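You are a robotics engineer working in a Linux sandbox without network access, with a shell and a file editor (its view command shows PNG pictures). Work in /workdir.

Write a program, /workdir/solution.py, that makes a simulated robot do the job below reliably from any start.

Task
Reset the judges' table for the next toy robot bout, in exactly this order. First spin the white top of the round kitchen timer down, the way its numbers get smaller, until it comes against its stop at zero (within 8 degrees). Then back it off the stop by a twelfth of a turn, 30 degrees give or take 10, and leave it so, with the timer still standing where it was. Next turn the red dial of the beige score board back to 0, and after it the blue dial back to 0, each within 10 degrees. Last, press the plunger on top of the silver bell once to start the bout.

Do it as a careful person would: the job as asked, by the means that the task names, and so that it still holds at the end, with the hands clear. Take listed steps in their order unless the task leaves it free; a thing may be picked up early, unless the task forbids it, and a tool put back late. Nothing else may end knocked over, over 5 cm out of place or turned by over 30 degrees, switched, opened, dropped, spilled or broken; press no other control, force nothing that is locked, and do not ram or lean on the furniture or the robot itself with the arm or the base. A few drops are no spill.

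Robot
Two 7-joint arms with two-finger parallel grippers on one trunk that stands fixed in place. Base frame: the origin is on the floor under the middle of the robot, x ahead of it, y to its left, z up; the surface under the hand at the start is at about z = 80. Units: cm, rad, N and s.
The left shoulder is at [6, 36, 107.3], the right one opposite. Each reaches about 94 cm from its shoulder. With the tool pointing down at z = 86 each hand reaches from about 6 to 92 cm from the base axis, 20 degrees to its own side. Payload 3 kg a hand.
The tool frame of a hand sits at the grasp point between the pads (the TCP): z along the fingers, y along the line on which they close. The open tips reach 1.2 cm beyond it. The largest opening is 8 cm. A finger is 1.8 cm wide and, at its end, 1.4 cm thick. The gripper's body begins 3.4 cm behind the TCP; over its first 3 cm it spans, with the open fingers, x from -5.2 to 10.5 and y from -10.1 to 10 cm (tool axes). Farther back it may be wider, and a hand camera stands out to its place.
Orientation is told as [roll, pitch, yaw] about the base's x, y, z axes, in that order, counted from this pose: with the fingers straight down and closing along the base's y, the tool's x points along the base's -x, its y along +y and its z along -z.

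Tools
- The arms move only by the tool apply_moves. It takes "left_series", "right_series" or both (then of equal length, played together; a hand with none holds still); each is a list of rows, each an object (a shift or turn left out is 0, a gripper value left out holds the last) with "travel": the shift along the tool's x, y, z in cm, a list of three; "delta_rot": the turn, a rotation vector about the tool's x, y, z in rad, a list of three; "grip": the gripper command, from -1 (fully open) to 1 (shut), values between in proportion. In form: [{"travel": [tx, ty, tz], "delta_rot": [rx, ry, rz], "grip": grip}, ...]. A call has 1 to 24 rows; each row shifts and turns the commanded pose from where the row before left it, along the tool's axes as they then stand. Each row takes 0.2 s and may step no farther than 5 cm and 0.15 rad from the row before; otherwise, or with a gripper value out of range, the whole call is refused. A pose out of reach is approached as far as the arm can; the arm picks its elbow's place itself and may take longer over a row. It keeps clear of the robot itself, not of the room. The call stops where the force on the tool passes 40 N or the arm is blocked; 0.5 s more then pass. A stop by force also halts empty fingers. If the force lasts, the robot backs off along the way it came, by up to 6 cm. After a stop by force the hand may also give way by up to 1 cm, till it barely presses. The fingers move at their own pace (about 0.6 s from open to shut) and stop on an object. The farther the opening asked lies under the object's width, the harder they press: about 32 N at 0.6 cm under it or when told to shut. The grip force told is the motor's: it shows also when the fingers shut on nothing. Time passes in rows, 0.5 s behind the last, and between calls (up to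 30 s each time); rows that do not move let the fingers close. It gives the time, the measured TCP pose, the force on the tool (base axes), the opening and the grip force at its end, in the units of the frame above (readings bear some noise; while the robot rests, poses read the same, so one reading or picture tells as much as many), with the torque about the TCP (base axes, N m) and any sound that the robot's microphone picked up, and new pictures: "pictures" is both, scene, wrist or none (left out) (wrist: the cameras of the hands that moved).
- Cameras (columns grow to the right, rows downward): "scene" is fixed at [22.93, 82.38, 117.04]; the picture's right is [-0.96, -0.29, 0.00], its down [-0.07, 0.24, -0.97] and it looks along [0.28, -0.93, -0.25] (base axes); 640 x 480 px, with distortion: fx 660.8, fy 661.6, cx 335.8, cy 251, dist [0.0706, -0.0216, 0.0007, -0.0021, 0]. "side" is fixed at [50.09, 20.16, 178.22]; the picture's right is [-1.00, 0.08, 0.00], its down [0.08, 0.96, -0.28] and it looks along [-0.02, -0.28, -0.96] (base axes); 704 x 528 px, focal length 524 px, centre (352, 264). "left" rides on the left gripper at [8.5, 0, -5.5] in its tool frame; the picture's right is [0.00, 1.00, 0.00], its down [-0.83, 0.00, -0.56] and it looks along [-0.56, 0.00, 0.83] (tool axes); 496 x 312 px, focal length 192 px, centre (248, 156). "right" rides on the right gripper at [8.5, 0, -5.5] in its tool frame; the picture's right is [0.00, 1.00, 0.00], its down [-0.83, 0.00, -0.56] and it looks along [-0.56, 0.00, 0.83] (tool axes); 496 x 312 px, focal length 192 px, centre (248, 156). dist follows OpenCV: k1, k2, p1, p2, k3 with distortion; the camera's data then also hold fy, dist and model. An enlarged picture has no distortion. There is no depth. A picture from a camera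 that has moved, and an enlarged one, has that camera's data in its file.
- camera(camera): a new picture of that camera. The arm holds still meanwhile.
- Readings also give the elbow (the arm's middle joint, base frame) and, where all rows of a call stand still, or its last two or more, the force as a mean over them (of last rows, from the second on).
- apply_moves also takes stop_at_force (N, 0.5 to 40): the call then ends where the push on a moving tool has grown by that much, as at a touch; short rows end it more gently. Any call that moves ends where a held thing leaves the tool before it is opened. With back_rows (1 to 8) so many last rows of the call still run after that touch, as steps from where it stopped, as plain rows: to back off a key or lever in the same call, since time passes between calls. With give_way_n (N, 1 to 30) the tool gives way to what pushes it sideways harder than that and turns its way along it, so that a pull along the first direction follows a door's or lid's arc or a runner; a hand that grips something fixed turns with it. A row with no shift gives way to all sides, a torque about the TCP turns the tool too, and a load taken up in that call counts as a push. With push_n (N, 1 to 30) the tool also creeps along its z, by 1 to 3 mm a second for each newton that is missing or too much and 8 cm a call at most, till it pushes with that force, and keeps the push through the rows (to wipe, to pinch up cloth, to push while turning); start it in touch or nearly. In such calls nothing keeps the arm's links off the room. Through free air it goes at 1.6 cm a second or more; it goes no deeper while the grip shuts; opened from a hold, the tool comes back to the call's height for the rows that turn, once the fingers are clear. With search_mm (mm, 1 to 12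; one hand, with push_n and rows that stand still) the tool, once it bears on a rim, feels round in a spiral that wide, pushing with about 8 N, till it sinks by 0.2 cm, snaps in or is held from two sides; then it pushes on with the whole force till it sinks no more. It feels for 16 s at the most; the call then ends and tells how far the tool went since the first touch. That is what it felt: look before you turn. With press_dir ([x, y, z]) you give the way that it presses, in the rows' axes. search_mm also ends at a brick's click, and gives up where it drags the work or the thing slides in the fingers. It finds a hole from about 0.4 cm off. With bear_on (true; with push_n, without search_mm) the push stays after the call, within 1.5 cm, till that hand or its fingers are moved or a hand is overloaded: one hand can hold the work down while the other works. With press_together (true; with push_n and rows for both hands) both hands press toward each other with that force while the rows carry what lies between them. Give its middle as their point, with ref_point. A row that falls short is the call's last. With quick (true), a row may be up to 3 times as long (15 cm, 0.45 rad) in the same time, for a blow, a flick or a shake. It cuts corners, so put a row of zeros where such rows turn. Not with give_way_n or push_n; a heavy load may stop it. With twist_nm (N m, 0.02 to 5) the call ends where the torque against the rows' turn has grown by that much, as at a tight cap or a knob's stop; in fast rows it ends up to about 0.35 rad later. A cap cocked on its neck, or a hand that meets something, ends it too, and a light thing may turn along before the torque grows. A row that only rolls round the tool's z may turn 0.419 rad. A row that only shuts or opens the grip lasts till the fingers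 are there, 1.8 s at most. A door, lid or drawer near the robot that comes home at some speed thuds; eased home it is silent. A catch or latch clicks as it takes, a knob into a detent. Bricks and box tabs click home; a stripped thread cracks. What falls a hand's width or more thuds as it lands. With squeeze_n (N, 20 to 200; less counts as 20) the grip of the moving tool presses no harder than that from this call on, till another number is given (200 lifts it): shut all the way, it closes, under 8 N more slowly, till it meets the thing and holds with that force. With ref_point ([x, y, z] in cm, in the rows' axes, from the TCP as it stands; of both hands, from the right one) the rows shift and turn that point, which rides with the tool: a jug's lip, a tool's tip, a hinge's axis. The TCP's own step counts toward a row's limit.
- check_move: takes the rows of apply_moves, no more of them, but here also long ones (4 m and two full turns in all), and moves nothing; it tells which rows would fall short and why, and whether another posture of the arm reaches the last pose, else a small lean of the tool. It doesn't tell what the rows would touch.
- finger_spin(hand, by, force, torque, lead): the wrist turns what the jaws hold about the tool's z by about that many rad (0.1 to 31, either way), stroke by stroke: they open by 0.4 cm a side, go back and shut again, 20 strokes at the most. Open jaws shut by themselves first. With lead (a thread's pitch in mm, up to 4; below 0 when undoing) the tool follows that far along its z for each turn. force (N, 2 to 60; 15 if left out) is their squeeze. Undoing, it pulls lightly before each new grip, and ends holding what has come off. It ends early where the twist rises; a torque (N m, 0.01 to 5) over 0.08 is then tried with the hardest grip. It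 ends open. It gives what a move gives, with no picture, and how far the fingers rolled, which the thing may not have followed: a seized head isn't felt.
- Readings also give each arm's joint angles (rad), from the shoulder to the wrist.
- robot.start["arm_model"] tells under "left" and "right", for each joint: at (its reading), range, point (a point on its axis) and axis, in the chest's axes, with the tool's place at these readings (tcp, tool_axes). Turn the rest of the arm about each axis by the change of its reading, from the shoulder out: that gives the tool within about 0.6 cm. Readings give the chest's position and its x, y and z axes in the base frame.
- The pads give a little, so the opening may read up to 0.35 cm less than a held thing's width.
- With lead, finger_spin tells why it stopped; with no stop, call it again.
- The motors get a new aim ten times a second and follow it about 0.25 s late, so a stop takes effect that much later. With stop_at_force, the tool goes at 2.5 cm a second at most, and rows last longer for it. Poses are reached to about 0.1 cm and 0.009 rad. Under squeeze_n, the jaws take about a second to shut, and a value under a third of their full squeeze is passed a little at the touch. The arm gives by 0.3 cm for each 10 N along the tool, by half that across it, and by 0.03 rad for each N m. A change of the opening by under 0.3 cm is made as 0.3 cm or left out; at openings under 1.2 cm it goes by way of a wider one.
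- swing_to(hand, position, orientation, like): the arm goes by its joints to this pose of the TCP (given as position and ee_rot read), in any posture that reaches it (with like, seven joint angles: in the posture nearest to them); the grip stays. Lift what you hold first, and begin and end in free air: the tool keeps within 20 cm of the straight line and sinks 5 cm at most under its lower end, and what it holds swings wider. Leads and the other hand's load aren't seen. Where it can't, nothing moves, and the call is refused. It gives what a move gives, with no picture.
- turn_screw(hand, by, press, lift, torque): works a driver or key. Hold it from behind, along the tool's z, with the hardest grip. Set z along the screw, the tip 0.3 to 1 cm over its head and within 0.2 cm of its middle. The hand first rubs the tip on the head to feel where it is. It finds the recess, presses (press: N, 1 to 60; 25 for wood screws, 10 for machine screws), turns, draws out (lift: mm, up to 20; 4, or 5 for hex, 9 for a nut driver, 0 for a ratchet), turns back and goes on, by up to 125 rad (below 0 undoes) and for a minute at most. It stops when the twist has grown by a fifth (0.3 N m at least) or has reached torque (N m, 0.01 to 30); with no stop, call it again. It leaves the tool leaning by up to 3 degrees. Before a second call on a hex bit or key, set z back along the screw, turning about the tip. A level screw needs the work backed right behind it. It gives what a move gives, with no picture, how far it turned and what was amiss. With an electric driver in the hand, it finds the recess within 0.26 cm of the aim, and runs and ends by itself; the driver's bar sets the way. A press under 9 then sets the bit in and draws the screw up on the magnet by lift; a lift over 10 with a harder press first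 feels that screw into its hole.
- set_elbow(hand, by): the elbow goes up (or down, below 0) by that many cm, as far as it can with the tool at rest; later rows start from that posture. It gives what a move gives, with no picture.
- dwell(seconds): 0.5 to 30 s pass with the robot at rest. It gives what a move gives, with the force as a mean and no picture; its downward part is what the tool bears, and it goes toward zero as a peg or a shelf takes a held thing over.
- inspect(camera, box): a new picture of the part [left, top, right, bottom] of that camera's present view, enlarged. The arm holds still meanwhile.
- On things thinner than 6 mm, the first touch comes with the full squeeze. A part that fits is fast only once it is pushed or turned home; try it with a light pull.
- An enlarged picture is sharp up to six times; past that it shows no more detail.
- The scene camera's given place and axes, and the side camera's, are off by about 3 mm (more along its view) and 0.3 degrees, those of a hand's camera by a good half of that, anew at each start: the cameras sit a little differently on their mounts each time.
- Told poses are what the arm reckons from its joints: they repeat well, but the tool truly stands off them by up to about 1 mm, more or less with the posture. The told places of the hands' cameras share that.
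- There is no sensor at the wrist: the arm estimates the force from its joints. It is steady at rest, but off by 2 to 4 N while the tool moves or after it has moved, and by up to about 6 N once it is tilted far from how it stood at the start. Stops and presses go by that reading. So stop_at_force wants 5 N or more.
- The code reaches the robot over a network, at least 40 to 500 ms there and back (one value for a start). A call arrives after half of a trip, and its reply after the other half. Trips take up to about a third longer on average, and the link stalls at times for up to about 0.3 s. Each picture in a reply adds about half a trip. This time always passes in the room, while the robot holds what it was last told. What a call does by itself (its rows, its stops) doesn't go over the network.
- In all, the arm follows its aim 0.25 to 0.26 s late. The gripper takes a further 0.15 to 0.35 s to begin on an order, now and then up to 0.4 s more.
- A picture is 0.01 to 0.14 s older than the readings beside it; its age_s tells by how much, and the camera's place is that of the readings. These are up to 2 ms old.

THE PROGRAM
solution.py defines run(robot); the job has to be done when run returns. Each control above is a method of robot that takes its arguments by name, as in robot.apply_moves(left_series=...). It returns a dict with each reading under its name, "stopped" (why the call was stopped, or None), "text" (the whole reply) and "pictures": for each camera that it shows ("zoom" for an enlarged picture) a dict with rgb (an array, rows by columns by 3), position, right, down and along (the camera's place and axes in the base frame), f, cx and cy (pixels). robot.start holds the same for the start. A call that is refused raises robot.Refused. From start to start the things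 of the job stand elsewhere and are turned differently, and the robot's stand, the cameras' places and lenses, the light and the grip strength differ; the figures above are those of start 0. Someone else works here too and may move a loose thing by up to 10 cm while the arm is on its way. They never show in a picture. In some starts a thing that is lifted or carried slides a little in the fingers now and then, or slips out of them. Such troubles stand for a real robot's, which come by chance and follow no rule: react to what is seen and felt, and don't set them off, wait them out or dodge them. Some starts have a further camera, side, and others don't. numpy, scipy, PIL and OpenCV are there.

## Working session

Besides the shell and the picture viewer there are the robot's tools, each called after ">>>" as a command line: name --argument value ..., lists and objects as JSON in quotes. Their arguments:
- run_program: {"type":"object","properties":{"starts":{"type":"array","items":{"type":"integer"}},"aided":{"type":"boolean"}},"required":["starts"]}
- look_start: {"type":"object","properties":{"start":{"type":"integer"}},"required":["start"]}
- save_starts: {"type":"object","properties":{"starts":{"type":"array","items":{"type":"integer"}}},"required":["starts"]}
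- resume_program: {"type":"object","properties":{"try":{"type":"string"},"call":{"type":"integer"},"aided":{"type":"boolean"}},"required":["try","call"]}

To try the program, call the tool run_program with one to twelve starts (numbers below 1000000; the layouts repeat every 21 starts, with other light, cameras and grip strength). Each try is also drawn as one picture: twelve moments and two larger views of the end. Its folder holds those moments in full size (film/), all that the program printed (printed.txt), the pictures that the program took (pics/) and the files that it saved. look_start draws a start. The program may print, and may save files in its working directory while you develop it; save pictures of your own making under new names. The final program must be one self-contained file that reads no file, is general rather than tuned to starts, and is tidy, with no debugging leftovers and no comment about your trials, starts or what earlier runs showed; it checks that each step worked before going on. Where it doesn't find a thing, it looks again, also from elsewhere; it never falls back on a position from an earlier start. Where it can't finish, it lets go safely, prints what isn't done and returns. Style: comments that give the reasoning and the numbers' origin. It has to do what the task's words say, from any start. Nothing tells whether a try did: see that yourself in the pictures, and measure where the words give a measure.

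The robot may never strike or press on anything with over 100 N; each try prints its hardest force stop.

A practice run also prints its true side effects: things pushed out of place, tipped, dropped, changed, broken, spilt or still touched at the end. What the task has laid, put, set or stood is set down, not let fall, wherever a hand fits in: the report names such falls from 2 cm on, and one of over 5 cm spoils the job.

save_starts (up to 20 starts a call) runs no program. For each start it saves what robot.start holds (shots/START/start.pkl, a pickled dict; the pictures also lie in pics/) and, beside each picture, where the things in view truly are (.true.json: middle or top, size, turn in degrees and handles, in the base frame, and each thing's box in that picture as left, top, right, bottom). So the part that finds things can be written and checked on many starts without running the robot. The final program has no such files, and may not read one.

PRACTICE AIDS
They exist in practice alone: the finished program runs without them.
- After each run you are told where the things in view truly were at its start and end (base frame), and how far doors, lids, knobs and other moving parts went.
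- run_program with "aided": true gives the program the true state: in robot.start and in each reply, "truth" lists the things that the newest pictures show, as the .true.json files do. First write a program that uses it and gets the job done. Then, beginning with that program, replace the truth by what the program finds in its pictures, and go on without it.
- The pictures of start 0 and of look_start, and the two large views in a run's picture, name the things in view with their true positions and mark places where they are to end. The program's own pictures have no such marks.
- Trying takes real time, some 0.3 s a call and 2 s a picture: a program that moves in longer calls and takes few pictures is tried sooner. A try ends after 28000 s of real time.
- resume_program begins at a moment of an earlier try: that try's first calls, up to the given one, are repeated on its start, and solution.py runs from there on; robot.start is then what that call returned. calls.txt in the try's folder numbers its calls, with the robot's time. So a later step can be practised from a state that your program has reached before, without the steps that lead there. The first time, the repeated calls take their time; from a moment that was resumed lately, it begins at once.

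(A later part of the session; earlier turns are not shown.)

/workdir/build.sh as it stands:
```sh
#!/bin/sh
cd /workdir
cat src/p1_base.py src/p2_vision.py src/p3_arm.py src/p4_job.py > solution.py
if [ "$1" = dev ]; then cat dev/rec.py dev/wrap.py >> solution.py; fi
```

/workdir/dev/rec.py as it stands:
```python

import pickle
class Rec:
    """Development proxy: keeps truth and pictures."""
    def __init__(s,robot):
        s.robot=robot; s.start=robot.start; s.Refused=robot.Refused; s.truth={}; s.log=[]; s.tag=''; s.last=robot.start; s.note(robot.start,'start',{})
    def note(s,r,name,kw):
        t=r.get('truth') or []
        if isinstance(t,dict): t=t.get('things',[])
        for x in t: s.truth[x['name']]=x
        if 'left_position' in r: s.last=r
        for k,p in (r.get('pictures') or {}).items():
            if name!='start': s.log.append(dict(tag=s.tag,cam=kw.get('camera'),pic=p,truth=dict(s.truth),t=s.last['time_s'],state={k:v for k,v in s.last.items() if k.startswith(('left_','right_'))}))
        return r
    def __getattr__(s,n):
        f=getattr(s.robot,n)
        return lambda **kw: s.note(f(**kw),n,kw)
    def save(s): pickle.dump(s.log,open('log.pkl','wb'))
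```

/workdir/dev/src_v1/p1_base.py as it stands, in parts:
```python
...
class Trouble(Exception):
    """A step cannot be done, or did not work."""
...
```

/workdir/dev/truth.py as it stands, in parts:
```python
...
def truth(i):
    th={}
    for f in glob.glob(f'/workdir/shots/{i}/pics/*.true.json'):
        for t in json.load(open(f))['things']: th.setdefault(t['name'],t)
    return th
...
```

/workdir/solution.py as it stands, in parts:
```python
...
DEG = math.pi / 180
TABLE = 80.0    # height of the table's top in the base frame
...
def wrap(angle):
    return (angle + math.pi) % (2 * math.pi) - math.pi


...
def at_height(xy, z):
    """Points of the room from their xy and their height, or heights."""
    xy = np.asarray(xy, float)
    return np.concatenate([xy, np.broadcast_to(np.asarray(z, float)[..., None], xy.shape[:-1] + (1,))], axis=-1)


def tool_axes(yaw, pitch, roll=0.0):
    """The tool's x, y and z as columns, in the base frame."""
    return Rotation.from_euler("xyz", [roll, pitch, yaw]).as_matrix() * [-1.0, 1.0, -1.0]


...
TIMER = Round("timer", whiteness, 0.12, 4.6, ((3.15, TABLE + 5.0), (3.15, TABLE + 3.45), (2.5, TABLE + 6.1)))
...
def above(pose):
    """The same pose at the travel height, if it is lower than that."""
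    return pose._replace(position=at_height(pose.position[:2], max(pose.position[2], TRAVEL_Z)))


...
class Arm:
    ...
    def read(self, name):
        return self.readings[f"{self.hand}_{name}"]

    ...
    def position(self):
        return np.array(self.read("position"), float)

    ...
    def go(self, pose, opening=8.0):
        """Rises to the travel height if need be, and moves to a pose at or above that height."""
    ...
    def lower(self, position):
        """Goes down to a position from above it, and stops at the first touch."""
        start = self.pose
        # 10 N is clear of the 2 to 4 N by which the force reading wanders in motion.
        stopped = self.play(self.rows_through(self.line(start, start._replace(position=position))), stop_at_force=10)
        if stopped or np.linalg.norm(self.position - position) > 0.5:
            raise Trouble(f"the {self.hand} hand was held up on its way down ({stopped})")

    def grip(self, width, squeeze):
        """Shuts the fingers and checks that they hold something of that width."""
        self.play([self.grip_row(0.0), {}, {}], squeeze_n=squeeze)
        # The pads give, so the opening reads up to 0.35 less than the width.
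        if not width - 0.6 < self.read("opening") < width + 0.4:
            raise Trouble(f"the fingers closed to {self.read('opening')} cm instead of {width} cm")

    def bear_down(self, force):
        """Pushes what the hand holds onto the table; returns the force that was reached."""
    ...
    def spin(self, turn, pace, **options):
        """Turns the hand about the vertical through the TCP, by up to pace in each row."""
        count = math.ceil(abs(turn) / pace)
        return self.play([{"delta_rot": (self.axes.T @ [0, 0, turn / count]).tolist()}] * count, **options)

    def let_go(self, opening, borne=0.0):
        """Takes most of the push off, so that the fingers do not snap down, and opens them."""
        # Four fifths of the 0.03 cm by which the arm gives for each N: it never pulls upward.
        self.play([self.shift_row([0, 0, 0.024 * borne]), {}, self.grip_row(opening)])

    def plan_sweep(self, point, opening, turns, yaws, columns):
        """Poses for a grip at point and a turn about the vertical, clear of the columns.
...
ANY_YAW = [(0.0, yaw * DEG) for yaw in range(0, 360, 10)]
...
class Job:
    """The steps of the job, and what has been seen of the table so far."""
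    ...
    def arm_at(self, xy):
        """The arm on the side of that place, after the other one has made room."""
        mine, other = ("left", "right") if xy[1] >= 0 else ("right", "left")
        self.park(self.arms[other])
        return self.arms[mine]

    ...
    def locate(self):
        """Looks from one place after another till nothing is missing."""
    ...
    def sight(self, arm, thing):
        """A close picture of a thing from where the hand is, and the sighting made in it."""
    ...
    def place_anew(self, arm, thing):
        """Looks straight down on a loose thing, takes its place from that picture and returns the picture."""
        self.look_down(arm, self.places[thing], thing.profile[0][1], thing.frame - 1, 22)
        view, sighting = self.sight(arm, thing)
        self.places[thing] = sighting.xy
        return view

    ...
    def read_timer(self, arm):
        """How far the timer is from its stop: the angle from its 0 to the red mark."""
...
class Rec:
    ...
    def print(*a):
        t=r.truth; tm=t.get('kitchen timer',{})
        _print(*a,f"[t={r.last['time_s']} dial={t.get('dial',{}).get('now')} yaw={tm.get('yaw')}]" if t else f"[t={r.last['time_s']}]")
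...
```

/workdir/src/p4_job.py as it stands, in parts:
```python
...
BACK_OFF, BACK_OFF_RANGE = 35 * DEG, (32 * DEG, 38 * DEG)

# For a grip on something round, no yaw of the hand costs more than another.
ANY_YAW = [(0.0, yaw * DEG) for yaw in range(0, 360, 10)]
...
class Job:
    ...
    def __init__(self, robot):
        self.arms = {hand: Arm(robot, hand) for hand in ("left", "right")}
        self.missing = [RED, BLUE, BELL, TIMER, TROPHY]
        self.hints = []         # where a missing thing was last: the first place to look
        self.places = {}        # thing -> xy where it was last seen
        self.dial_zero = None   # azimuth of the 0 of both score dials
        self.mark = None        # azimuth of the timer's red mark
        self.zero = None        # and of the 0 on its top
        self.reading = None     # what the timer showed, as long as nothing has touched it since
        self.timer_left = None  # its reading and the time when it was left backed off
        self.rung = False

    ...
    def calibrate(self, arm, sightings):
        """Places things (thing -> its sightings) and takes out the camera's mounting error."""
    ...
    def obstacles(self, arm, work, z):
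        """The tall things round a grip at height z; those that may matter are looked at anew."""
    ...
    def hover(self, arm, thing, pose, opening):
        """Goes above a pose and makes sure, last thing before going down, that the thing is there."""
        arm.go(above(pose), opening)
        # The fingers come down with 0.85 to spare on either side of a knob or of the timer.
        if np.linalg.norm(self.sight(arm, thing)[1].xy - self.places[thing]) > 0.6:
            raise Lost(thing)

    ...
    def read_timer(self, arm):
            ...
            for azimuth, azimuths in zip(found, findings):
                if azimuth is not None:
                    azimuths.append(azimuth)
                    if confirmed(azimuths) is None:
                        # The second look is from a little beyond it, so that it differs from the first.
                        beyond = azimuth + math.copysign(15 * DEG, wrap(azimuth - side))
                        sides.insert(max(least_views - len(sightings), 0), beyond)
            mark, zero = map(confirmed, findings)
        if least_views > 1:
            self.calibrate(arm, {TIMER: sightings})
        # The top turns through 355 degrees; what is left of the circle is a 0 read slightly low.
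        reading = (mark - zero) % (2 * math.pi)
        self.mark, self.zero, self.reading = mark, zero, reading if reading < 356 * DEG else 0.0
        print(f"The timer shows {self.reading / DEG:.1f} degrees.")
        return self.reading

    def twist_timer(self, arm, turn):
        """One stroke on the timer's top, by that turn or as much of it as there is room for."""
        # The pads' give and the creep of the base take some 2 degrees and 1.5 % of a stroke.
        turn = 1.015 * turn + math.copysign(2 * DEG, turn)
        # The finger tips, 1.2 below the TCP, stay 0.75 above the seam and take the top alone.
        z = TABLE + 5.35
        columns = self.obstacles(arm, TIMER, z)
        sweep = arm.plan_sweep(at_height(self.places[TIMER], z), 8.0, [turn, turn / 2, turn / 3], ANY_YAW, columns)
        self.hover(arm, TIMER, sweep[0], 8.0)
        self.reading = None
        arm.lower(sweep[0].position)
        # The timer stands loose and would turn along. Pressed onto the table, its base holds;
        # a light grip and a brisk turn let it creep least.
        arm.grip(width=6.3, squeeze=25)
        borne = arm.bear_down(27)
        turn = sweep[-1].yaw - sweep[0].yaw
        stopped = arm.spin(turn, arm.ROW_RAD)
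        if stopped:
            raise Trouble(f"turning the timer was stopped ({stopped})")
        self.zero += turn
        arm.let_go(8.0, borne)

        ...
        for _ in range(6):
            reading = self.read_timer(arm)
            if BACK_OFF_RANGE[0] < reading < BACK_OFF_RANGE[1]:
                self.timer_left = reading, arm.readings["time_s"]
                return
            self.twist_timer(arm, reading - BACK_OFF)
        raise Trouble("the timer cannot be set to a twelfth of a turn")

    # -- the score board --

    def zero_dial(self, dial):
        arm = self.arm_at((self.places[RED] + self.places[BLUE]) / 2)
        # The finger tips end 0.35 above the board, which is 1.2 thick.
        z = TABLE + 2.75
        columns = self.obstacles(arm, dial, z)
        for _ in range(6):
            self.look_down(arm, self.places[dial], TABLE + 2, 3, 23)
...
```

```bash
cd /workdir && tail -45 runs/026_start847/solution.py; grep -h -A1 "bear_down" runs/0{14,15,16,17}_start*/printed.txt | grep -v "^--" | head -0; for d in runs/01[3-7]_start* runs/02[78]_start*; do echo "$d $(grep -m1 'timer shows' $d/printed.txt | sed 's/.*yaw=//') $(grep -m1 bear_down $d/printed.txt) $(grep -m1 ' spin' $d/printed.txt | cut -c1-90) $(grep -m2 'timer shows' $d/printed.txt | tail -1 | sed 's/.*dial=//')"; done 2>/dev/null
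```

```text
def run(robot):
    def st(r):
        t=r.get('truth') or []
        if isinstance(t,dict): t=t.get('things',[])
        return [(x.get('now'),x.get('yaw')) for x in t if x['name'] in('dial','kitchen timer')]
    print(robot.start['left_ft_force'],robot.start['left_moment'],robot.start['left_ee_rot'])
    for k in range(9):
        r=robot.apply_moves(left_series=[{'delta_rot':[0,0,-0.14]}]*3,pictures='wrist')
        print(r['left_position'][2],round(r['left_ee_rot'][2]*57.3),r['left_ft_force'],r['left_moment'],r['stopped'],st(r))
runs/013_start26    
runs/013_start32    
runs/013_start41    
runs/014_start0    
runs/014_start11    
runs/014_start13    
runs/014_start16    
runs/014_start17    
runs/014_start18    
runs/014_start3    
runs/014_start5    
runs/014_start6    
runs/014_start9    
runs/015_start13 -47.0 at=[47.7, 19.4]]     bear_down 22 z84.96 grip 21.6 open 6.14     spin 61 pitch -0.01 None F[-4.9, 2.1, 20.1] z84.83 q4 2.562 q7 1.134 None 56.0 yaw=-45.0 at=[47.8, 19.2]]
runs/015_start20 -179.0 at=[42.4, 21.2]]     bear_down 26 z85.23 grip 23.1 open 6.09     spin 120 pitch -0.01 None F[-2.5, -1.5, 21.0] z84.9 q4 2.745 q7 1.257 None 1.0 yaw=-174.0 at=[42.4, 21.3]]
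runs/015_start5 117.0 at=[33.9, 35.2]]     bear_down 25 z85.51 grip 20.8 open 6.09     spin 120 pitch 0.55 None F[1.1, -1.0, 17.0] z85.35 q4 2.852 q7 0.401 None 0.0 yaw=123.0 at=[33.9, 35.1]]
runs/016_start10 -3.0]     bear_down 24 z85.32 grip 21.9 open 6.13     spin 122 pitch 0.00 None F18.1 z85.16 None 0.0 yaw=3.0]
runs/016_start11 53.0]     bear_down 20 z85.33 grip 23.5 open 6.14     spin 121 pitch -0.01 None F22.9 z85.21 None 0.0 yaw=58.0]
runs/016_start15 -118.0]     bear_down 22 z85.29 grip 22.0 open 6.08     spin 121 pitch -0.01 None F15.8 z85.08 None 0.0 yaw=-109.0]
runs/016_start17 3.0]     bear_down 27 z85.51 grip 22.2 open 6.12     spin 122 pitch 0.29 None F16.7 z85.27 None 0.0 yaw=10.0]
runs/016_start18 -28.0]     bear_down 25 z85.3 grip 24.2 open 6.1     spin 121 pitch -0.00 None F19.0 z85.15 None 0.0 yaw=-19.0]
runs/016_start4 51.0]     bear_down 26 z85.39 grip 25.1 open 6.1     spin 123 pitch 0.16 None F22.4 z85.25 None 0.2 yaw=59.0]
runs/016_start6 30.0]     bear_down 24 z85.35 grip 21.3 open 6.14     spin 122 pitch -0.01 None F19.8 z85.22 None 0.0 yaw=37.0]
runs/016_start9 -104.0]     bear_down 26 z85.52 grip 22.9 open 6.12     spin 123 pitch 0.41 None F22.8 z85.39 None 0.0 yaw=-96.0]
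runs/017_start0 -138.0]     bear_down 26 z85.34 grip 25.4 open 6.1     spin 121 pitch -0.01 None F20.1 z85.17 None 113.2 yaw=-138.0]
runs/017_start1 19.0]     bear_down 23 z85.23 grip 22.7 open 6.12     spin 118 pitch -0.01 None F12.9 z85.05 None 110.9 yaw=19.0]
runs/017_start2 119.0]     bear_down 26 z85.35 grip 23.1 open 6.09     spin 123 pitch 0.00 None F21.1 z85.18 None 0.0 yaw=126.0]
runs/017_start3 -128.0]     bear_down 25 z85.31 grip 25.1 open 6.12     spin 122 pitch -0.02 None F20.7 z85.16 None 0.0 yaw=-122.0]
runs/017_start4 51.0]     bear_down 25 z85.44 grip 25.0 open 6.12     spin 118 pitch 0.16 None F19.7 z85.32 None 111.0 yaw=51.0]
runs/027_start529 51.0]     bear_down 23 z85.41 grip 25.9 open 6.1     spin 120 pitch 0.16 None F[-3.6, 1.9, 23.5] M-0.06 z85.33 None 0.0 yaw=57.0]
runs/027_start847 37.0]     bear_down 24 z85.31 grip 22.9 open 6.12     spin 120 pitch -0.00 None F[-3.4, 1.3, 18.4] M-0.14 z85.09 None 0.0 yaw=44.0]
runs/027_start953 130.0]     bear_down 28 z85.44 grip 24.4 open 6.11     spin 119 pitch 0.13 None F[-3.9, -0.9, 23.4] M-0.31 z85.23 None 0.0 yaw=135.0]
runs/028_start0 -138.0]     bear_down 27 z85.32 grip 24.8 open 6.1     spin 119 pitch -0.00 None F[3.7, 0.9, 10.5] M-0.07 z85.22 None 111.4 yaw=-138.0]
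runs/028_start1 19.0]     bear_down 23 z85.26 grip 23.1 open 6.09     spin 118 pitch -0.01 None F[-2.6, 0.9, 17.8] M0.12 z84.88 None 110.2 yaw=19.0]
runs/028_start2 119.0]     bear_down 24 z85.33 grip 23.0 open 6.09     spin 122 pitch -0.00 None F[-0.6, -2.0, 14.5] M-0.08 z85.19 None 1.6 yaw=128.0]
runs/028_start3 -128.0]     bear_down 25 z85.24 grip 24.9 open 6.12     spin 121 pitch -0.01 None F[-3.9, 3.1, 20.3] M-0.07 z85.02 None 0.0 yaw=-122.0]
runs/028_start4 51.0]     bear_down 27 z85.48 grip 25.1 open 6.12     spin 115 pitch 0.15 None F[-2.7, -1.2, 17.3] M-0.11 z85.33 None 108.3 yaw=51.0]
```

```bash
cd /workdir && grep -h "timer shows" runs/*_start12/printed.txt | head; cat > dev/exp1.py <<'EOF'

def run(robot):
    r=Rec(robot); job=Job(r)
    job.missing=[TIMER]; job.dial_zero=0; job.hints=[(46,24)]
    job.locate(); arm=job.arm_at(job.places[TIMER]); job.read_timer(arm)
    def tr(): return r.truth['dial']['now'], r.truth['kitchen timer']['yaw'], np.array(r.truth['kitchen timer']['centre'][:2])
    sign=1
    for name,squeeze,force,pace,z,off in VARIANTS:
      for sign in (1,-1):
        job.place_anew(arm,TIMER); d0,y0,c0=tr()
        turn=sign*90*DEG
        sweep=arm.plan_sweep(at_height(job.places[TIMER],TABLE+z),8.0,[turn],ANY_YAW,[])
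        p=sweep[0]._replace(position=sweep[0].position+tool_axes(sweep[0].yaw,0)@np.array([off[0],off[1],0]))
        arm.go(above(p)); arm.lower(p.position); arm.grip(6.3,squeeze)
        f1=arm.read('mean force')
        borne=arm.bear_down(force) if force else 0
        f2=arm.read('mean force'); z2=arm.position[2]
        arm.spin(turn,pace,**({'quick':True} if pace>0.419 else {})); f3=arm.read('ft_force'); z3=arm.position[2]; g=arm.read('grip_force')
        arm.let_go(8.0,borne); arm.go(above(arm.pose)); job.sight(arm,TIMER); d1,y1,c1=tr()
        print(name,sign,f'grip {g} borne {borne:.0f} f1 {f1} f2 {f2} f3 {f3} z {z2} {z3} est-true {(job.places[TIMER]-c0).round(2)} dial {d1-d0:.1f} base {wrap((y1-y0)*DEG)/DEG:.0f} moved {(c1-c0).round(1)}')
VARIANTS=[('base',25,27,0.14,5.35,(0,0)),('fast',25,27,0.28,5.35,(0,0)),('sq20',20,27,0.14,5.35,(0,0)),('sq40',40,27,0.14,5.35,(0,0)),('f33',30,33,0.14,5.35,(0,0)),('f18',25,18,0.14,5.35,(0,0)),('none',25,0,0.14,5.35,(0,0)),
 ('x+.3',25,27,0.14,5.35,(0.3,0)),('y+.3',25,27,0.14,5.35,(0,0.3))]
EOF
./build.sh && cat dev/rec.py dev/exp1.py >> solution.py
```

```text
(no output)
```

>>> run_program --starts '[3162,12]' --aided true

```text
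start 3162: the program ran to its end; ended at 382 s after 230 calls; force stops 1, the hardest at 40 N; side effects: none; picture: runs/031_start3162/film.png
truly, at the start (base frame, cm): dial middle [42.4, 20.1, 84.8], turned to 119.3 degrees (shut 0.0, open 355.0); red score dial middle [71.0, -5.7, 81.7], turned to 80.0 degrees (shut 0.0, open 200.0); blue score dial middle [71.7, -14.7, 81.7], turned to 40.0 degrees (shut 0.0, open 200.0); bell plunger middle [51.8, -4.5, 86.1], slid to -0.0 (shut 0.0, open 0.6); trophy cup middle [75.9, 7.7, 85.3], turned -95.0 degrees; bout bell middle [51.8, -4.5, 82.6], turned -85.0 degrees; kitchen timer middle [42.4, 20.1, 81.7], turned -90.0 degrees; blue armour brick middle [65.6, 39.4, 84.2], turned 15.0 degrees; white flipper toy robot rear wheels middle [66.0, 39.5, 81.1], turned to -0.0 degrees (shut 0.0, open 360.0); white flipper toy robot middle [69.6, 40.4, 81.9], turned 15.0 degrees; grey scoop of the white robot middle [71.2, 40.9, 82.4], turned to -0.0 degrees (shut 0.0, open 70.0); white flipper toy robot front wheels middle [70.2, 40.6, 81.1], turned to -0.0 degrees (shut 0.0, open 360.0)
truly, at the end (base frame, cm): dial middle [45.0, 21.7, 84.8], turned to 149.2 degrees (shut 0.0, open 355.0); red score dial middle [71.0, -5.7, 81.7], turned to 80.0 degrees (shut 0.0, open 200.0); blue score dial middle [71.7, -14.7, 81.7], turned to 40.0 degrees (shut 0.0, open 200.0); bell plunger middle [51.8, -4.5, 86.1], slid to -0.0 (shut 0.0, open 0.6); kitchen timer middle [45.0, 21.7, 81.7], turned -117.0 degrees; blue armour brick middle [65.6, 39.4, 84.2], turned 15.0 degrees; bout bell middle [51.8, -4.5, 82.6], turned -85.0 degrees; white flipper toy robot rear wheels middle [66.0, 39.5, 81.1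], turned to -0.0 degrees (shut 0.0, open 360.0); white flipper toy robot middle [69.6, 40.4, 81.9], turned 15.0 degrees; white flipper toy robot front wheels middle [70.2, 40.6, 81.1], turned to -0.0 degrees (shut 0.0, open 360.0); grey scoop of the white robot middle [71.2, 40.9, 82.4], turned to -0.0 degrees (shut 0.0, open 70.0); trophy cup middle [75.9, 7.7, 85.3], turned -95.0 degrees
truly, parts that move: dial turns from 0 (shut) to 355 (open) degrees: 119.3 at the start, 14 to 165.5 on the way, 149.2 at the end; red score dial turns from 0 (shut) to 200 (open) degrees: 80 at the start, 80 to 80 on the way, 80 at the end; blue score dial turns from 0 (shut) to 200 (open) degrees: 40 at the start, 40 to 40 on the way, 40 at the end; bell plunger slides from 0 (shut) to 6 (open) mm: -0 at the start, -0 to -0 on the way, -0 at the end; white flipper toy robot rear wheels turns from 0 (shut) to 360 (open) degrees: -0 at the start, -0 to -0 on the way, -0 at the end; grey scoop of the white robot turns from 0 (shut) to 70 (open) degrees: -0 at the start, -0 to -0 on the way, -0 at the end; white flipper toy robot front wheels turns from 0 (shut) to 360 (open) degrees: -0 at the start, -0 to -0 on the way, -0 at the end
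24 85.17 est-true [0.14 0.11] dial -82.7 base 6 moved [0.2 0.2]
fast -1 grip 26.8 borne 22 f1 [0.75, 0.55, 1.1] f2 [-3.04, 4.12, 23.15] f3 [-3.7, 2.5, 23.5] z 85.22 85.17 est-true [0.12 0.09] dial 77.8 base -12 moved [0.3 0.1]
sq20 1 grip 15.8 borne 22 f1 [-1.13, 0.35, 1.18] f2 [-6.85, 3.46, 23.54] f3 [-1.5, 3.1, 17.2] z 85.25 85.0 est-true [0.16 0.11] dial -82.5 base 6 moved [0.2 0. ]
sq20 -1 grip 16.9 borne 23 f1 [0.37, 0.02, 0.58] f2 [-4.97, 2.99, 23.51] f3 [-5.0, -0.1, 20.6] z 85.27 85.1 est-true [0.1  0.08] dial 84.6 base -6 moved [0.2 0.2]
sq40 1 grip 27.0 borne 25 f1 [0.22, 0.19, 1.46] f2 [-7.5, 1.35, 26.54] f3 [-1.2, 0.6, 2.2] z 85.28 85.24 est-true [0.16 0.1 ] dial -11.3 base 5 moved [0.3 0. ]
sq40 -1 grip 26.9 borne 23 f1 [0.06, 1.39, 1.9] f2 [-3.06, 0.48, 24.7] f3 [0.0, -0.9, 22.0] z 85.26 85.16 est-true [0.13 0.13] dial 77.9 base -11 moved [0.3 0. ]
f33 1 grip 26.9 borne 29 f1 [0.12, 0.67, 0.57] f2 [-8.29, 4.39, 29.94] f3 [-5.0, 5.0, 26.8] z 85.28 85.22 est-true [0.12 0.11] dial -88.6 base 1 moved [0.2 0.1]
f33 -1 grip 26.8 borne 29 f1 [0.03, 0.59, 0.63] f2 [-8.22, 4.4, 29.9] f3 [-3.2, -0.4, 25.8] z 85.25 85.17 est-true [0.14 0.11] dial 85.0 base -4 moved [ 0.2 -0.1]
f18 1 grip 27.4 borne 17 f1 [-0.11, 0.86, 0.94] f2 [-4.79, 0.37, 17.6] f3 [-0.4, 3.6, 11.2] z 85.3 85.23 est-true [0.13 0.09] dial -42.9 base 47 moved [0.2 0.1]
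f18 -1 grip 27.0 borne 14 f1 [-1.48, 1.08, 1.52] f2 [-2.93, 1.99, 15.22] f3 [3.3, 1.4, 10.8] z 85.26 85.22 est-true [0.08 0.13] dial 39.2 base -50 moved [0.1 0.1]
none 1 grip 27.2 borne 0 f1 [-0.08, 1.45, 0.94] f2 [-0.08, 1.45, 0.94] f3 [-0.2, 1.3, -0.2] z 85.32 85.31 est-true [0.07 0.06] dial -6.0 base 85 moved [0. 0.]
none -1 grip 27.2 borne 0 f1 [-0.46, 1.08, 2.14] f2 [-0.46, 1.08, 2.14] f3 [-0.7, 0.9, 1.5] z 85.35 85.35 est-true [0.07 0.03] dial 1.9 base -87 moved [0. 0.]
x+.3 1 grip 27.3 borne 25 f1 [0.53, 0.52, 0.19] f2 [-4.59, 3.08, 24.99] f3 [-4.9, 1.2, 21.9] z 85.37 85.29 est-true [0.09 0.07] dial -66.6 base 24 moved [-0.2  0.3]
x+.3 -1 grip 27.2 borne 23 f1 [-0.79, 0.67, 0.57] f2 [-7.35, 0.51, 23.34] f3 [0.0, -0.6, 21.7] z 85.27 85.16 est-true [0.15 0.09] dial 64.5 base -24 moved [-0.1 -0.2]
y+.3 1 grip 26.9 borne 26 f1 [-0.45, 1.48, 0.86] f2 [-6.33, 3.82, 27.03] f3 [-2.4, 0.0, 21.3] z 85.25 85.13 est-true [0.07 0.14] dial -75.5 base 15 moved [0.  0.3]
y+.3 -1 grip 27.1 borne 24 f1 [-0.98, 0.94, 0.25] f2 [-5.56, 4.04, 23.99] f3 [0.2, 0.4, 23.8] z 85.25 85.18 est-true [0.16 0.09] dial 76.4 base -10 moved [0.3 0.4]

start 12: the program ran to its end; ended at 384 s after 232 calls; force stops 0; side effects: none; picture: runs/031_start12/film.png
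truly, at the start (base frame, cm): dial middle [42.4, 20.1, 84.8], turned to 119.3 degrees (shut 0.0, open 355.0); red score dial middle [71.0, -5.7, 81.7], turned to 80.0 degrees (shut 0.0, open 200.0); blue score dial middle [71.7, -14.6, 81.7], turned to 40.0 degrees (shut 0.0, open 200.0); bell plunger middle [51.8, -4.4, 86.1], slid to -0.0 (shut 0.0, open 0.6); blue armour brick middle [65.6, 39.4, 84.2], turned 15.0 degrees; white flipper toy robot rear wheels middle [66.0, 39.5, 81.1], turned to -0.0 degrees (shut 0.0, open 360.0); white flipper toy robot middle [69.6, 40.5, 81.9], turned 15.0 degrees; grey scoop of the white robot middle [71.2, 40.9, 82.4], turned to -0.0 degrees (shut 0.0, open 70.0); white flipper toy robot front wheels middle [70.2, 40.6, 81.1], turned to -0.0 degrees (shut 0.0, open 360.0); trophy cup middle [75.9, 7.7, 85.3], turned -95.0 degrees; kitchen timer middle [42.4, 20.1, 81.7], turned -90.0 degrees; sponge middle [83.2, 44.5, 81.6]; bout bell middle [51.8, -4.4, 82.6], turned -85.0 degrees; rubber stamp middle [98.1, 11.6, 83.8], turned -77.0 degrees
truly, at the end (base frame, cm): dial middle [43.7, 20.3, 84.8], turned to 94.5 degrees (shut 0.0, open 355.0); red score dial middle [71.0, -5.7, 81.7], turned to 80.0 degrees (shut 0.0, open 200.0); blue score dial middle [71.7, -14.6, 81.7], turned to 40.0 degrees (shut 0.0, open 200.0); bell plunger middle [51.8, -4.4, 86.1], slid to -0.0 (shut 0.0, open 0.6); kitchen timer middle [43.7, 20.3, 81.7], turned -95.0 degrees; bout bell middle [51.8, -4.4, 82.6], turned -85.0 degrees; blue armour brick middle [65.6, 39.4, 84.2], turned 15.0 degrees; white flipper toy robot rear wheels middle [66.0, 39.5, 81.1], turned to -0.0 degrees (shut 0.0, open 360.0); white flipper toy robot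 middle [69.6, 40.5, 81.9], turned 15.0 degrees; white flipper toy robot front wheels middle [70.2, 40.6, 81.1], turned to -0.0 degrees (shut 0.0, open 360.0); grey scoop of the white robot middle [71.2, 40.9, 82.4], turned to -0.0 degrees (shut 0.0, open 70.0); trophy cup middle [75.9, 7.7, 85.3], turned -95.0 degrees
truly, parts that move: dial turns from 0 (shut) to 355 (open) degrees: 119.3 at the start, 5.1 to 119.3 on the way, 94.5 at the end; red score dial turns from 0 (shut) to 200 (open) degrees: 80 at the start, 80 to 80 on the way, 80 at the end; blue score dial turns from 0 (shut) to 200 (open) degrees: 40 at the start, 40 to 40 on the way, 40 at the end; bell plunger slides from 0 (shut) to 6 (open) mm: -0 at the start, -0 to -0 on the way, -0 at the end; white flipper toy robot rear wheels turns from 0 (shut) to 360 (open) degrees: -0 at the start, -0 to -0 on the way, -0 at the end; grey scoop of the white robot turns from 0 (shut) to 70 (open) degrees: -0 at the start, -0 to -0 on the way, -0 at the end; white flipper toy robot front wheels turns from 0 (shut) to 360 (open) degrees: -0 at the start, -0 to -0 on the way, -0 at the end
.8 base -1 moved [ 0.1 -0.1]
fast -1 grip 24.7 borne 24 f1 [-2.68, 0.08, 1.31] f2 [-6.77, 4.06, 25.7] f3 [-9.1, 3.3, 26.3] z 85.2 85.18 est-true [-0.04  0.06] dial 88.8 base 0 moved [0.1 0. ]
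sq20 1 grip 18.2 borne 26 f1 [-1.27, 2.07, 2.11] f2 [-6.93, 3.34, 28.41] f3 [-4.9, 3.4, 21.3] z 85.27 85.15 est-true [-0.04  0.02] dial -89.8 base 0 moved [0. 0.]
sq20 -1 grip 18.4 borne 24 f1 [-0.68, 2.17, 3.69] f2 [-6.9, 2.22, 27.28] f3 [-3.2, 5.9, 24.1] z 85.3 85.26 est-true [-0.04 -0.02] dial 88.4 base -1 moved [0.1 0. ]
sq40 1 grip 31.0 borne 22 f1 [-0.73, 1.23, 3.27] f2 [-4.63, 3.23, 25.69] f3 [-4.2, 2.2, 23.6] z 85.25 85.14 est-true [-0.02 -0.05] dial -87.4 base 4 moved [ 0.2 -0.1]
sq40 -1 grip 30.8 borne 22 f1 [-1.9, 3.32, 2.14] f2 [-4.55, 1.95, 24.53] f3 [2.7, 0.4, 16.0] z 85.29 85.17 est-true [-0.04  0.01] dial 78.3 base -11 moved [ 0.1 -0.1]
f33 1 grip 31.1 borne 28 f1 [-0.06, 1.89, 0.8] f2 [-6.29, 1.88, 28.96] f3 [-2.0, 1.6, 28.6] z 85.2 85.14 est-true [-0.05 -0.02] dial -91.0 base 0 moved [ 0.1 -0.1]
f33 -1 grip 31.0 borne 31 f1 [-0.92, 1.61, 1.27] f2 [-5.96, 3.49, 31.87] f3 [-3.6, 2.3, 30.3] z 85.19 85.13 est-true [0.   0.01] dial 88.0 base -1 moved [0.1 0. ]
f18 1 grip 24.4 borne 18 f1 [-2.06, 0.03, 2.61] f2 [-4.25, 1.57, 20.94] f3 [-3.4, 3.0, 18.3] z 85.22 85.14 est-true [ 0.03 -0.02] dial -77.6 base 13 moved [0.1 0.1]
f18 -1 grip 24.3 borne 15 f1 [-1.77, 1.63, 2.32] f2 [-3.91, 3.43, 17.72] f3 [1.9, 1.2, 11.7] z 85.26 85.19 est-true [-0.01 -0.03] dial 80.8 base -7 moved [ 0.2 -0.1]
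none 1 grip 24.2 borne 0 f1 [-1.3, 1.23, 3.1] f2 [-1.3, 1.23, 3.1] f3 [-1.9, 1.3, 1.6] z 85.31 85.31 est-true [-0.07  0.01] dial -18.2 base 73 moved [-0.1  0. ]
none -1 grip 24.3 borne 0 f1 [-1.82, 0.54, 1.55] f2 [-1.82, 0.54, 1.55] f3 [-1.4, -0.7, 1.6] z 85.4 85.4 est-true [-0.02  0.04] dial 13.4 base -76 moved [0.  0.1]
x+.3 1 grip 26.0 borne 24 f1 [-1.72, 1.33, 0.43] f2 [-5.79, 3.05, 24.74] f3 [4.1, 0.0, 16.1] z 85.24 85.14 est-true [-0.02 -0.03] dial -80.5 base 10 moved [-0.1  0.4]
x+.3 -1 grip 24.5 borne 22 f1 [-2.75, 2.41, 2.9] f2 [-5.35, 1.28, 24.65] f3 [2.6, 2.6, 22.3] z 85.18 85.11 est-true [-0.03  0.04] dial 83.6 base -5 moved [-0.2 -0.2]
y+.3 1 grip 24.9 borne 24 f1 [-1.42, 1.52, 1.99] f2 [-3.64, 1.53, 26.01] f3 [-4.8, 0.9, 21.3] z 85.19 85.16 est-true [-0.09 -0.03] dial -90.1 base -1 moved [0.1 0.2]
y+.3 -1 grip 24.3 borne 25 f1 [-1.29, 1.21, 0.24] f2 [-4.07, 2.92, 25.12] f3 [-4.0, 3.2, 25.2] z 85.24 85.19 est-true [ 0.03 -0.  ] dial 88.8 base -1 moved [0.3 0.2]
```

```bash
cd /workdir && head -4 runs/031_start3162/printed.txt; head -4 runs/031_start12/printed.txt
```

```text
The timer shows 117.9 degrees.
base 1 grip 26.7 borne 24 f1 [-0.4, 0.33, 0.29] f2 [-2.97, 0.83, 24.6] f3 [-2.3, 0.2, 21.5] z 85.25 85.16 est-true [0.13 0.12] dial -87.3 base 2 moved [0.2 0. ]
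base -1 grip 26.9 borne 22 f1 [-0.43, 0.57, -0.31] f2 [-1.99, 0.89, 21.58] f3 [-0.8, 2.6, 20.4] z 85.23 85.1 est-true [0.1  0.14] dial 74.4 base -14 moved [0.2 0.1]
fast 1 grip 27.2 borne 25 f1 [-0.94, 0.39, -0.56] f2 [-6.28, 1.45, 24.31] f3 [1.2, 2.1, 21.1] z 85.24 85.17 est-true [0.14 0.11] dial -82.7 base 6 moved [0.2 0.2]
The timer shows 117.7 degrees.
base 1 grip 24.8 borne 26 f1 [-0.19, 2.49, 1.38] f2 [-8.15, 2.6, 27.14] f3 [-4.4, 2.9, 22.9] z 85.33 85.27 est-true [0.01 0.05] dial -90.0 base 0 moved [0.1 0. ]
base -1 grip 24.5 borne 24 f1 [-2.12, 0.75, 1.93] f2 [-3.01, 1.74, 25.76] f3 [-4.3, 0.6, 23.2] z 85.23 85.19 est-true [-0.04 -0.04] dial 88.8 base -1 moved [ 0.1 -0.1]
fast 1 grip 24.8 borne 26 f1 [-2.35, 1.64, 0.07] f2 [-6.01, 1.31, 25.62] f3 [-0.9, 1.0, 23.6] z 85.24 85.2 est-true [-0.05 -0.  ] dial -90.8 base -1 moved [ 0.1 -0.1]
```

```bash
cd /workdir && python - <<'EOF'
p='src/p4_job.py'; s=open(p).read()
old=s[s.index('    def twist_timer'):s.index('    # -- the score board --')]
new='''    def twist_timer(self, arm, turn, press):
        """One stroke on the timer's top, by that turn or as much of it as there is room for.

        The timer stands loose: its base turns along unless it is pressed onto the table.
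        """
        # The pads' give and the creep of the base take some 2 degrees and 1.5 % of a stroke.
        turn = 1.015 * turn + math.copysign(2 * DEG, turn)
        # The finger tips, 1.2 below the TCP, stay 0.75 above the seam and take the top alone.
        z = TABLE + 5.35
        columns = self.obstacles(arm, TIMER, z)
        sweep = arm.plan_sweep(at_height(self.places[TIMER], z), 8.0, [turn, turn / 2, turn / 3], ANY_YAW, columns)
        self.hover(arm, TIMER, sweep[0], 8.0)
        self.reading = None
        arm.lower(sweep[0].position)
        # This squeeze carries the press, and a brisk turn leaves the base least time to creep.
        arm.grip(width=6.3, squeeze=25)
        borne = arm.bear_down(press) if press else 0.0
        turn = sweep[-1].yaw - sweep[0].yaw
        stopped = arm.spin(turn, arm.ROW_RAD)
        if stopped:
            raise Trouble(f"turning the timer was stopped ({stopped})")
        self.zero += turn
        arm.let_go(8.0, borne)

    def turn_timer_toward(self, arm, goal):
        """One stroke toward a reading; a base that has slipped round is first turned back."""
        slip = wrap(self.mark - self.first_mark)
        if abs(slip) > MOST_SLIP:
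            print(f"The timer's base has slipped by {slip / DEG:.0f} degrees: turning it back.")
            self.twist_timer(arm, -slip, press=0)
            self.press = FIRM_PRESS
        # The numbers grow counter-clockwise, so that is the way that brings 0 to the mark.
        turn = self.read_timer(arm) - goal
        self.twist_timer(arm, np.clip(turn, -LONGEST_STROKE, LONGEST_STROKE), self.press)

    def turn_timer_down(self):
        arm = self.arm_at(self.places[TIMER])
        for _ in range(12):
            # The scale is read to about 1 degree, so this is well within the 8 that are asked.
            if self.read_timer(arm) < 4 * DEG:
                return
            # Aiming past 0 brings it surely against the stop, where the base merely follows.
            self.turn_timer_toward(arm, -2 * DEG)
        raise Trouble("the timer does not come to its stop")

    def back_timer_off(self):
        arm = self.arm_at(self.places[TIMER])
        for _ in range(6):
            reading = self.read_timer(arm)
            if BACK_OFF_RANGE[0] < reading < BACK_OFF_RANGE[1]:
                self.timer_left = reading, arm.readings["time_s"]
                return
            self.turn_timer_toward(arm, BACK_OFF)
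        raise Trouble("the timer cannot be set to a twelfth of a turn")

'''
s=s.replace(old,new)
s=s.replace('''        if least_views > 1:
            self.calibrate(arm, {TIMER: sightings})
''','''        if self.mark is None:
            self.calibrate(arm, {TIMER: sightings})
            self.first_mark = mark
''')
s=s.replace('''        self.zero = None        # and of the 0 on its top
''','''        self.first_mark = None  # the same before the timer was touched
        self.zero = None        # azimuth of the 0 on its top
        self.press = PRESS      # how hard it is pressed onto the table
''')
s=s.replace('''# For a grip on something round''','''# The timer's base holds still under a press (N) of 20 or so, more if its top is stiff. The firm one
# is as much as stays clear of the 40 N at which the arm stops. Strokes are short, so that slipping
# is seen and undone long before it comes to the 30 degrees by which a thing may be turned.
PRESS, FIRM_PRESS = 28, 33
LONGEST_STROKE, MOST_SLIP = 65 * DEG, 8 * DEG

# For a grip on something round''')
open(p,'w').write(s)
EOF
./build.sh dev
```

```text
(no output)
```

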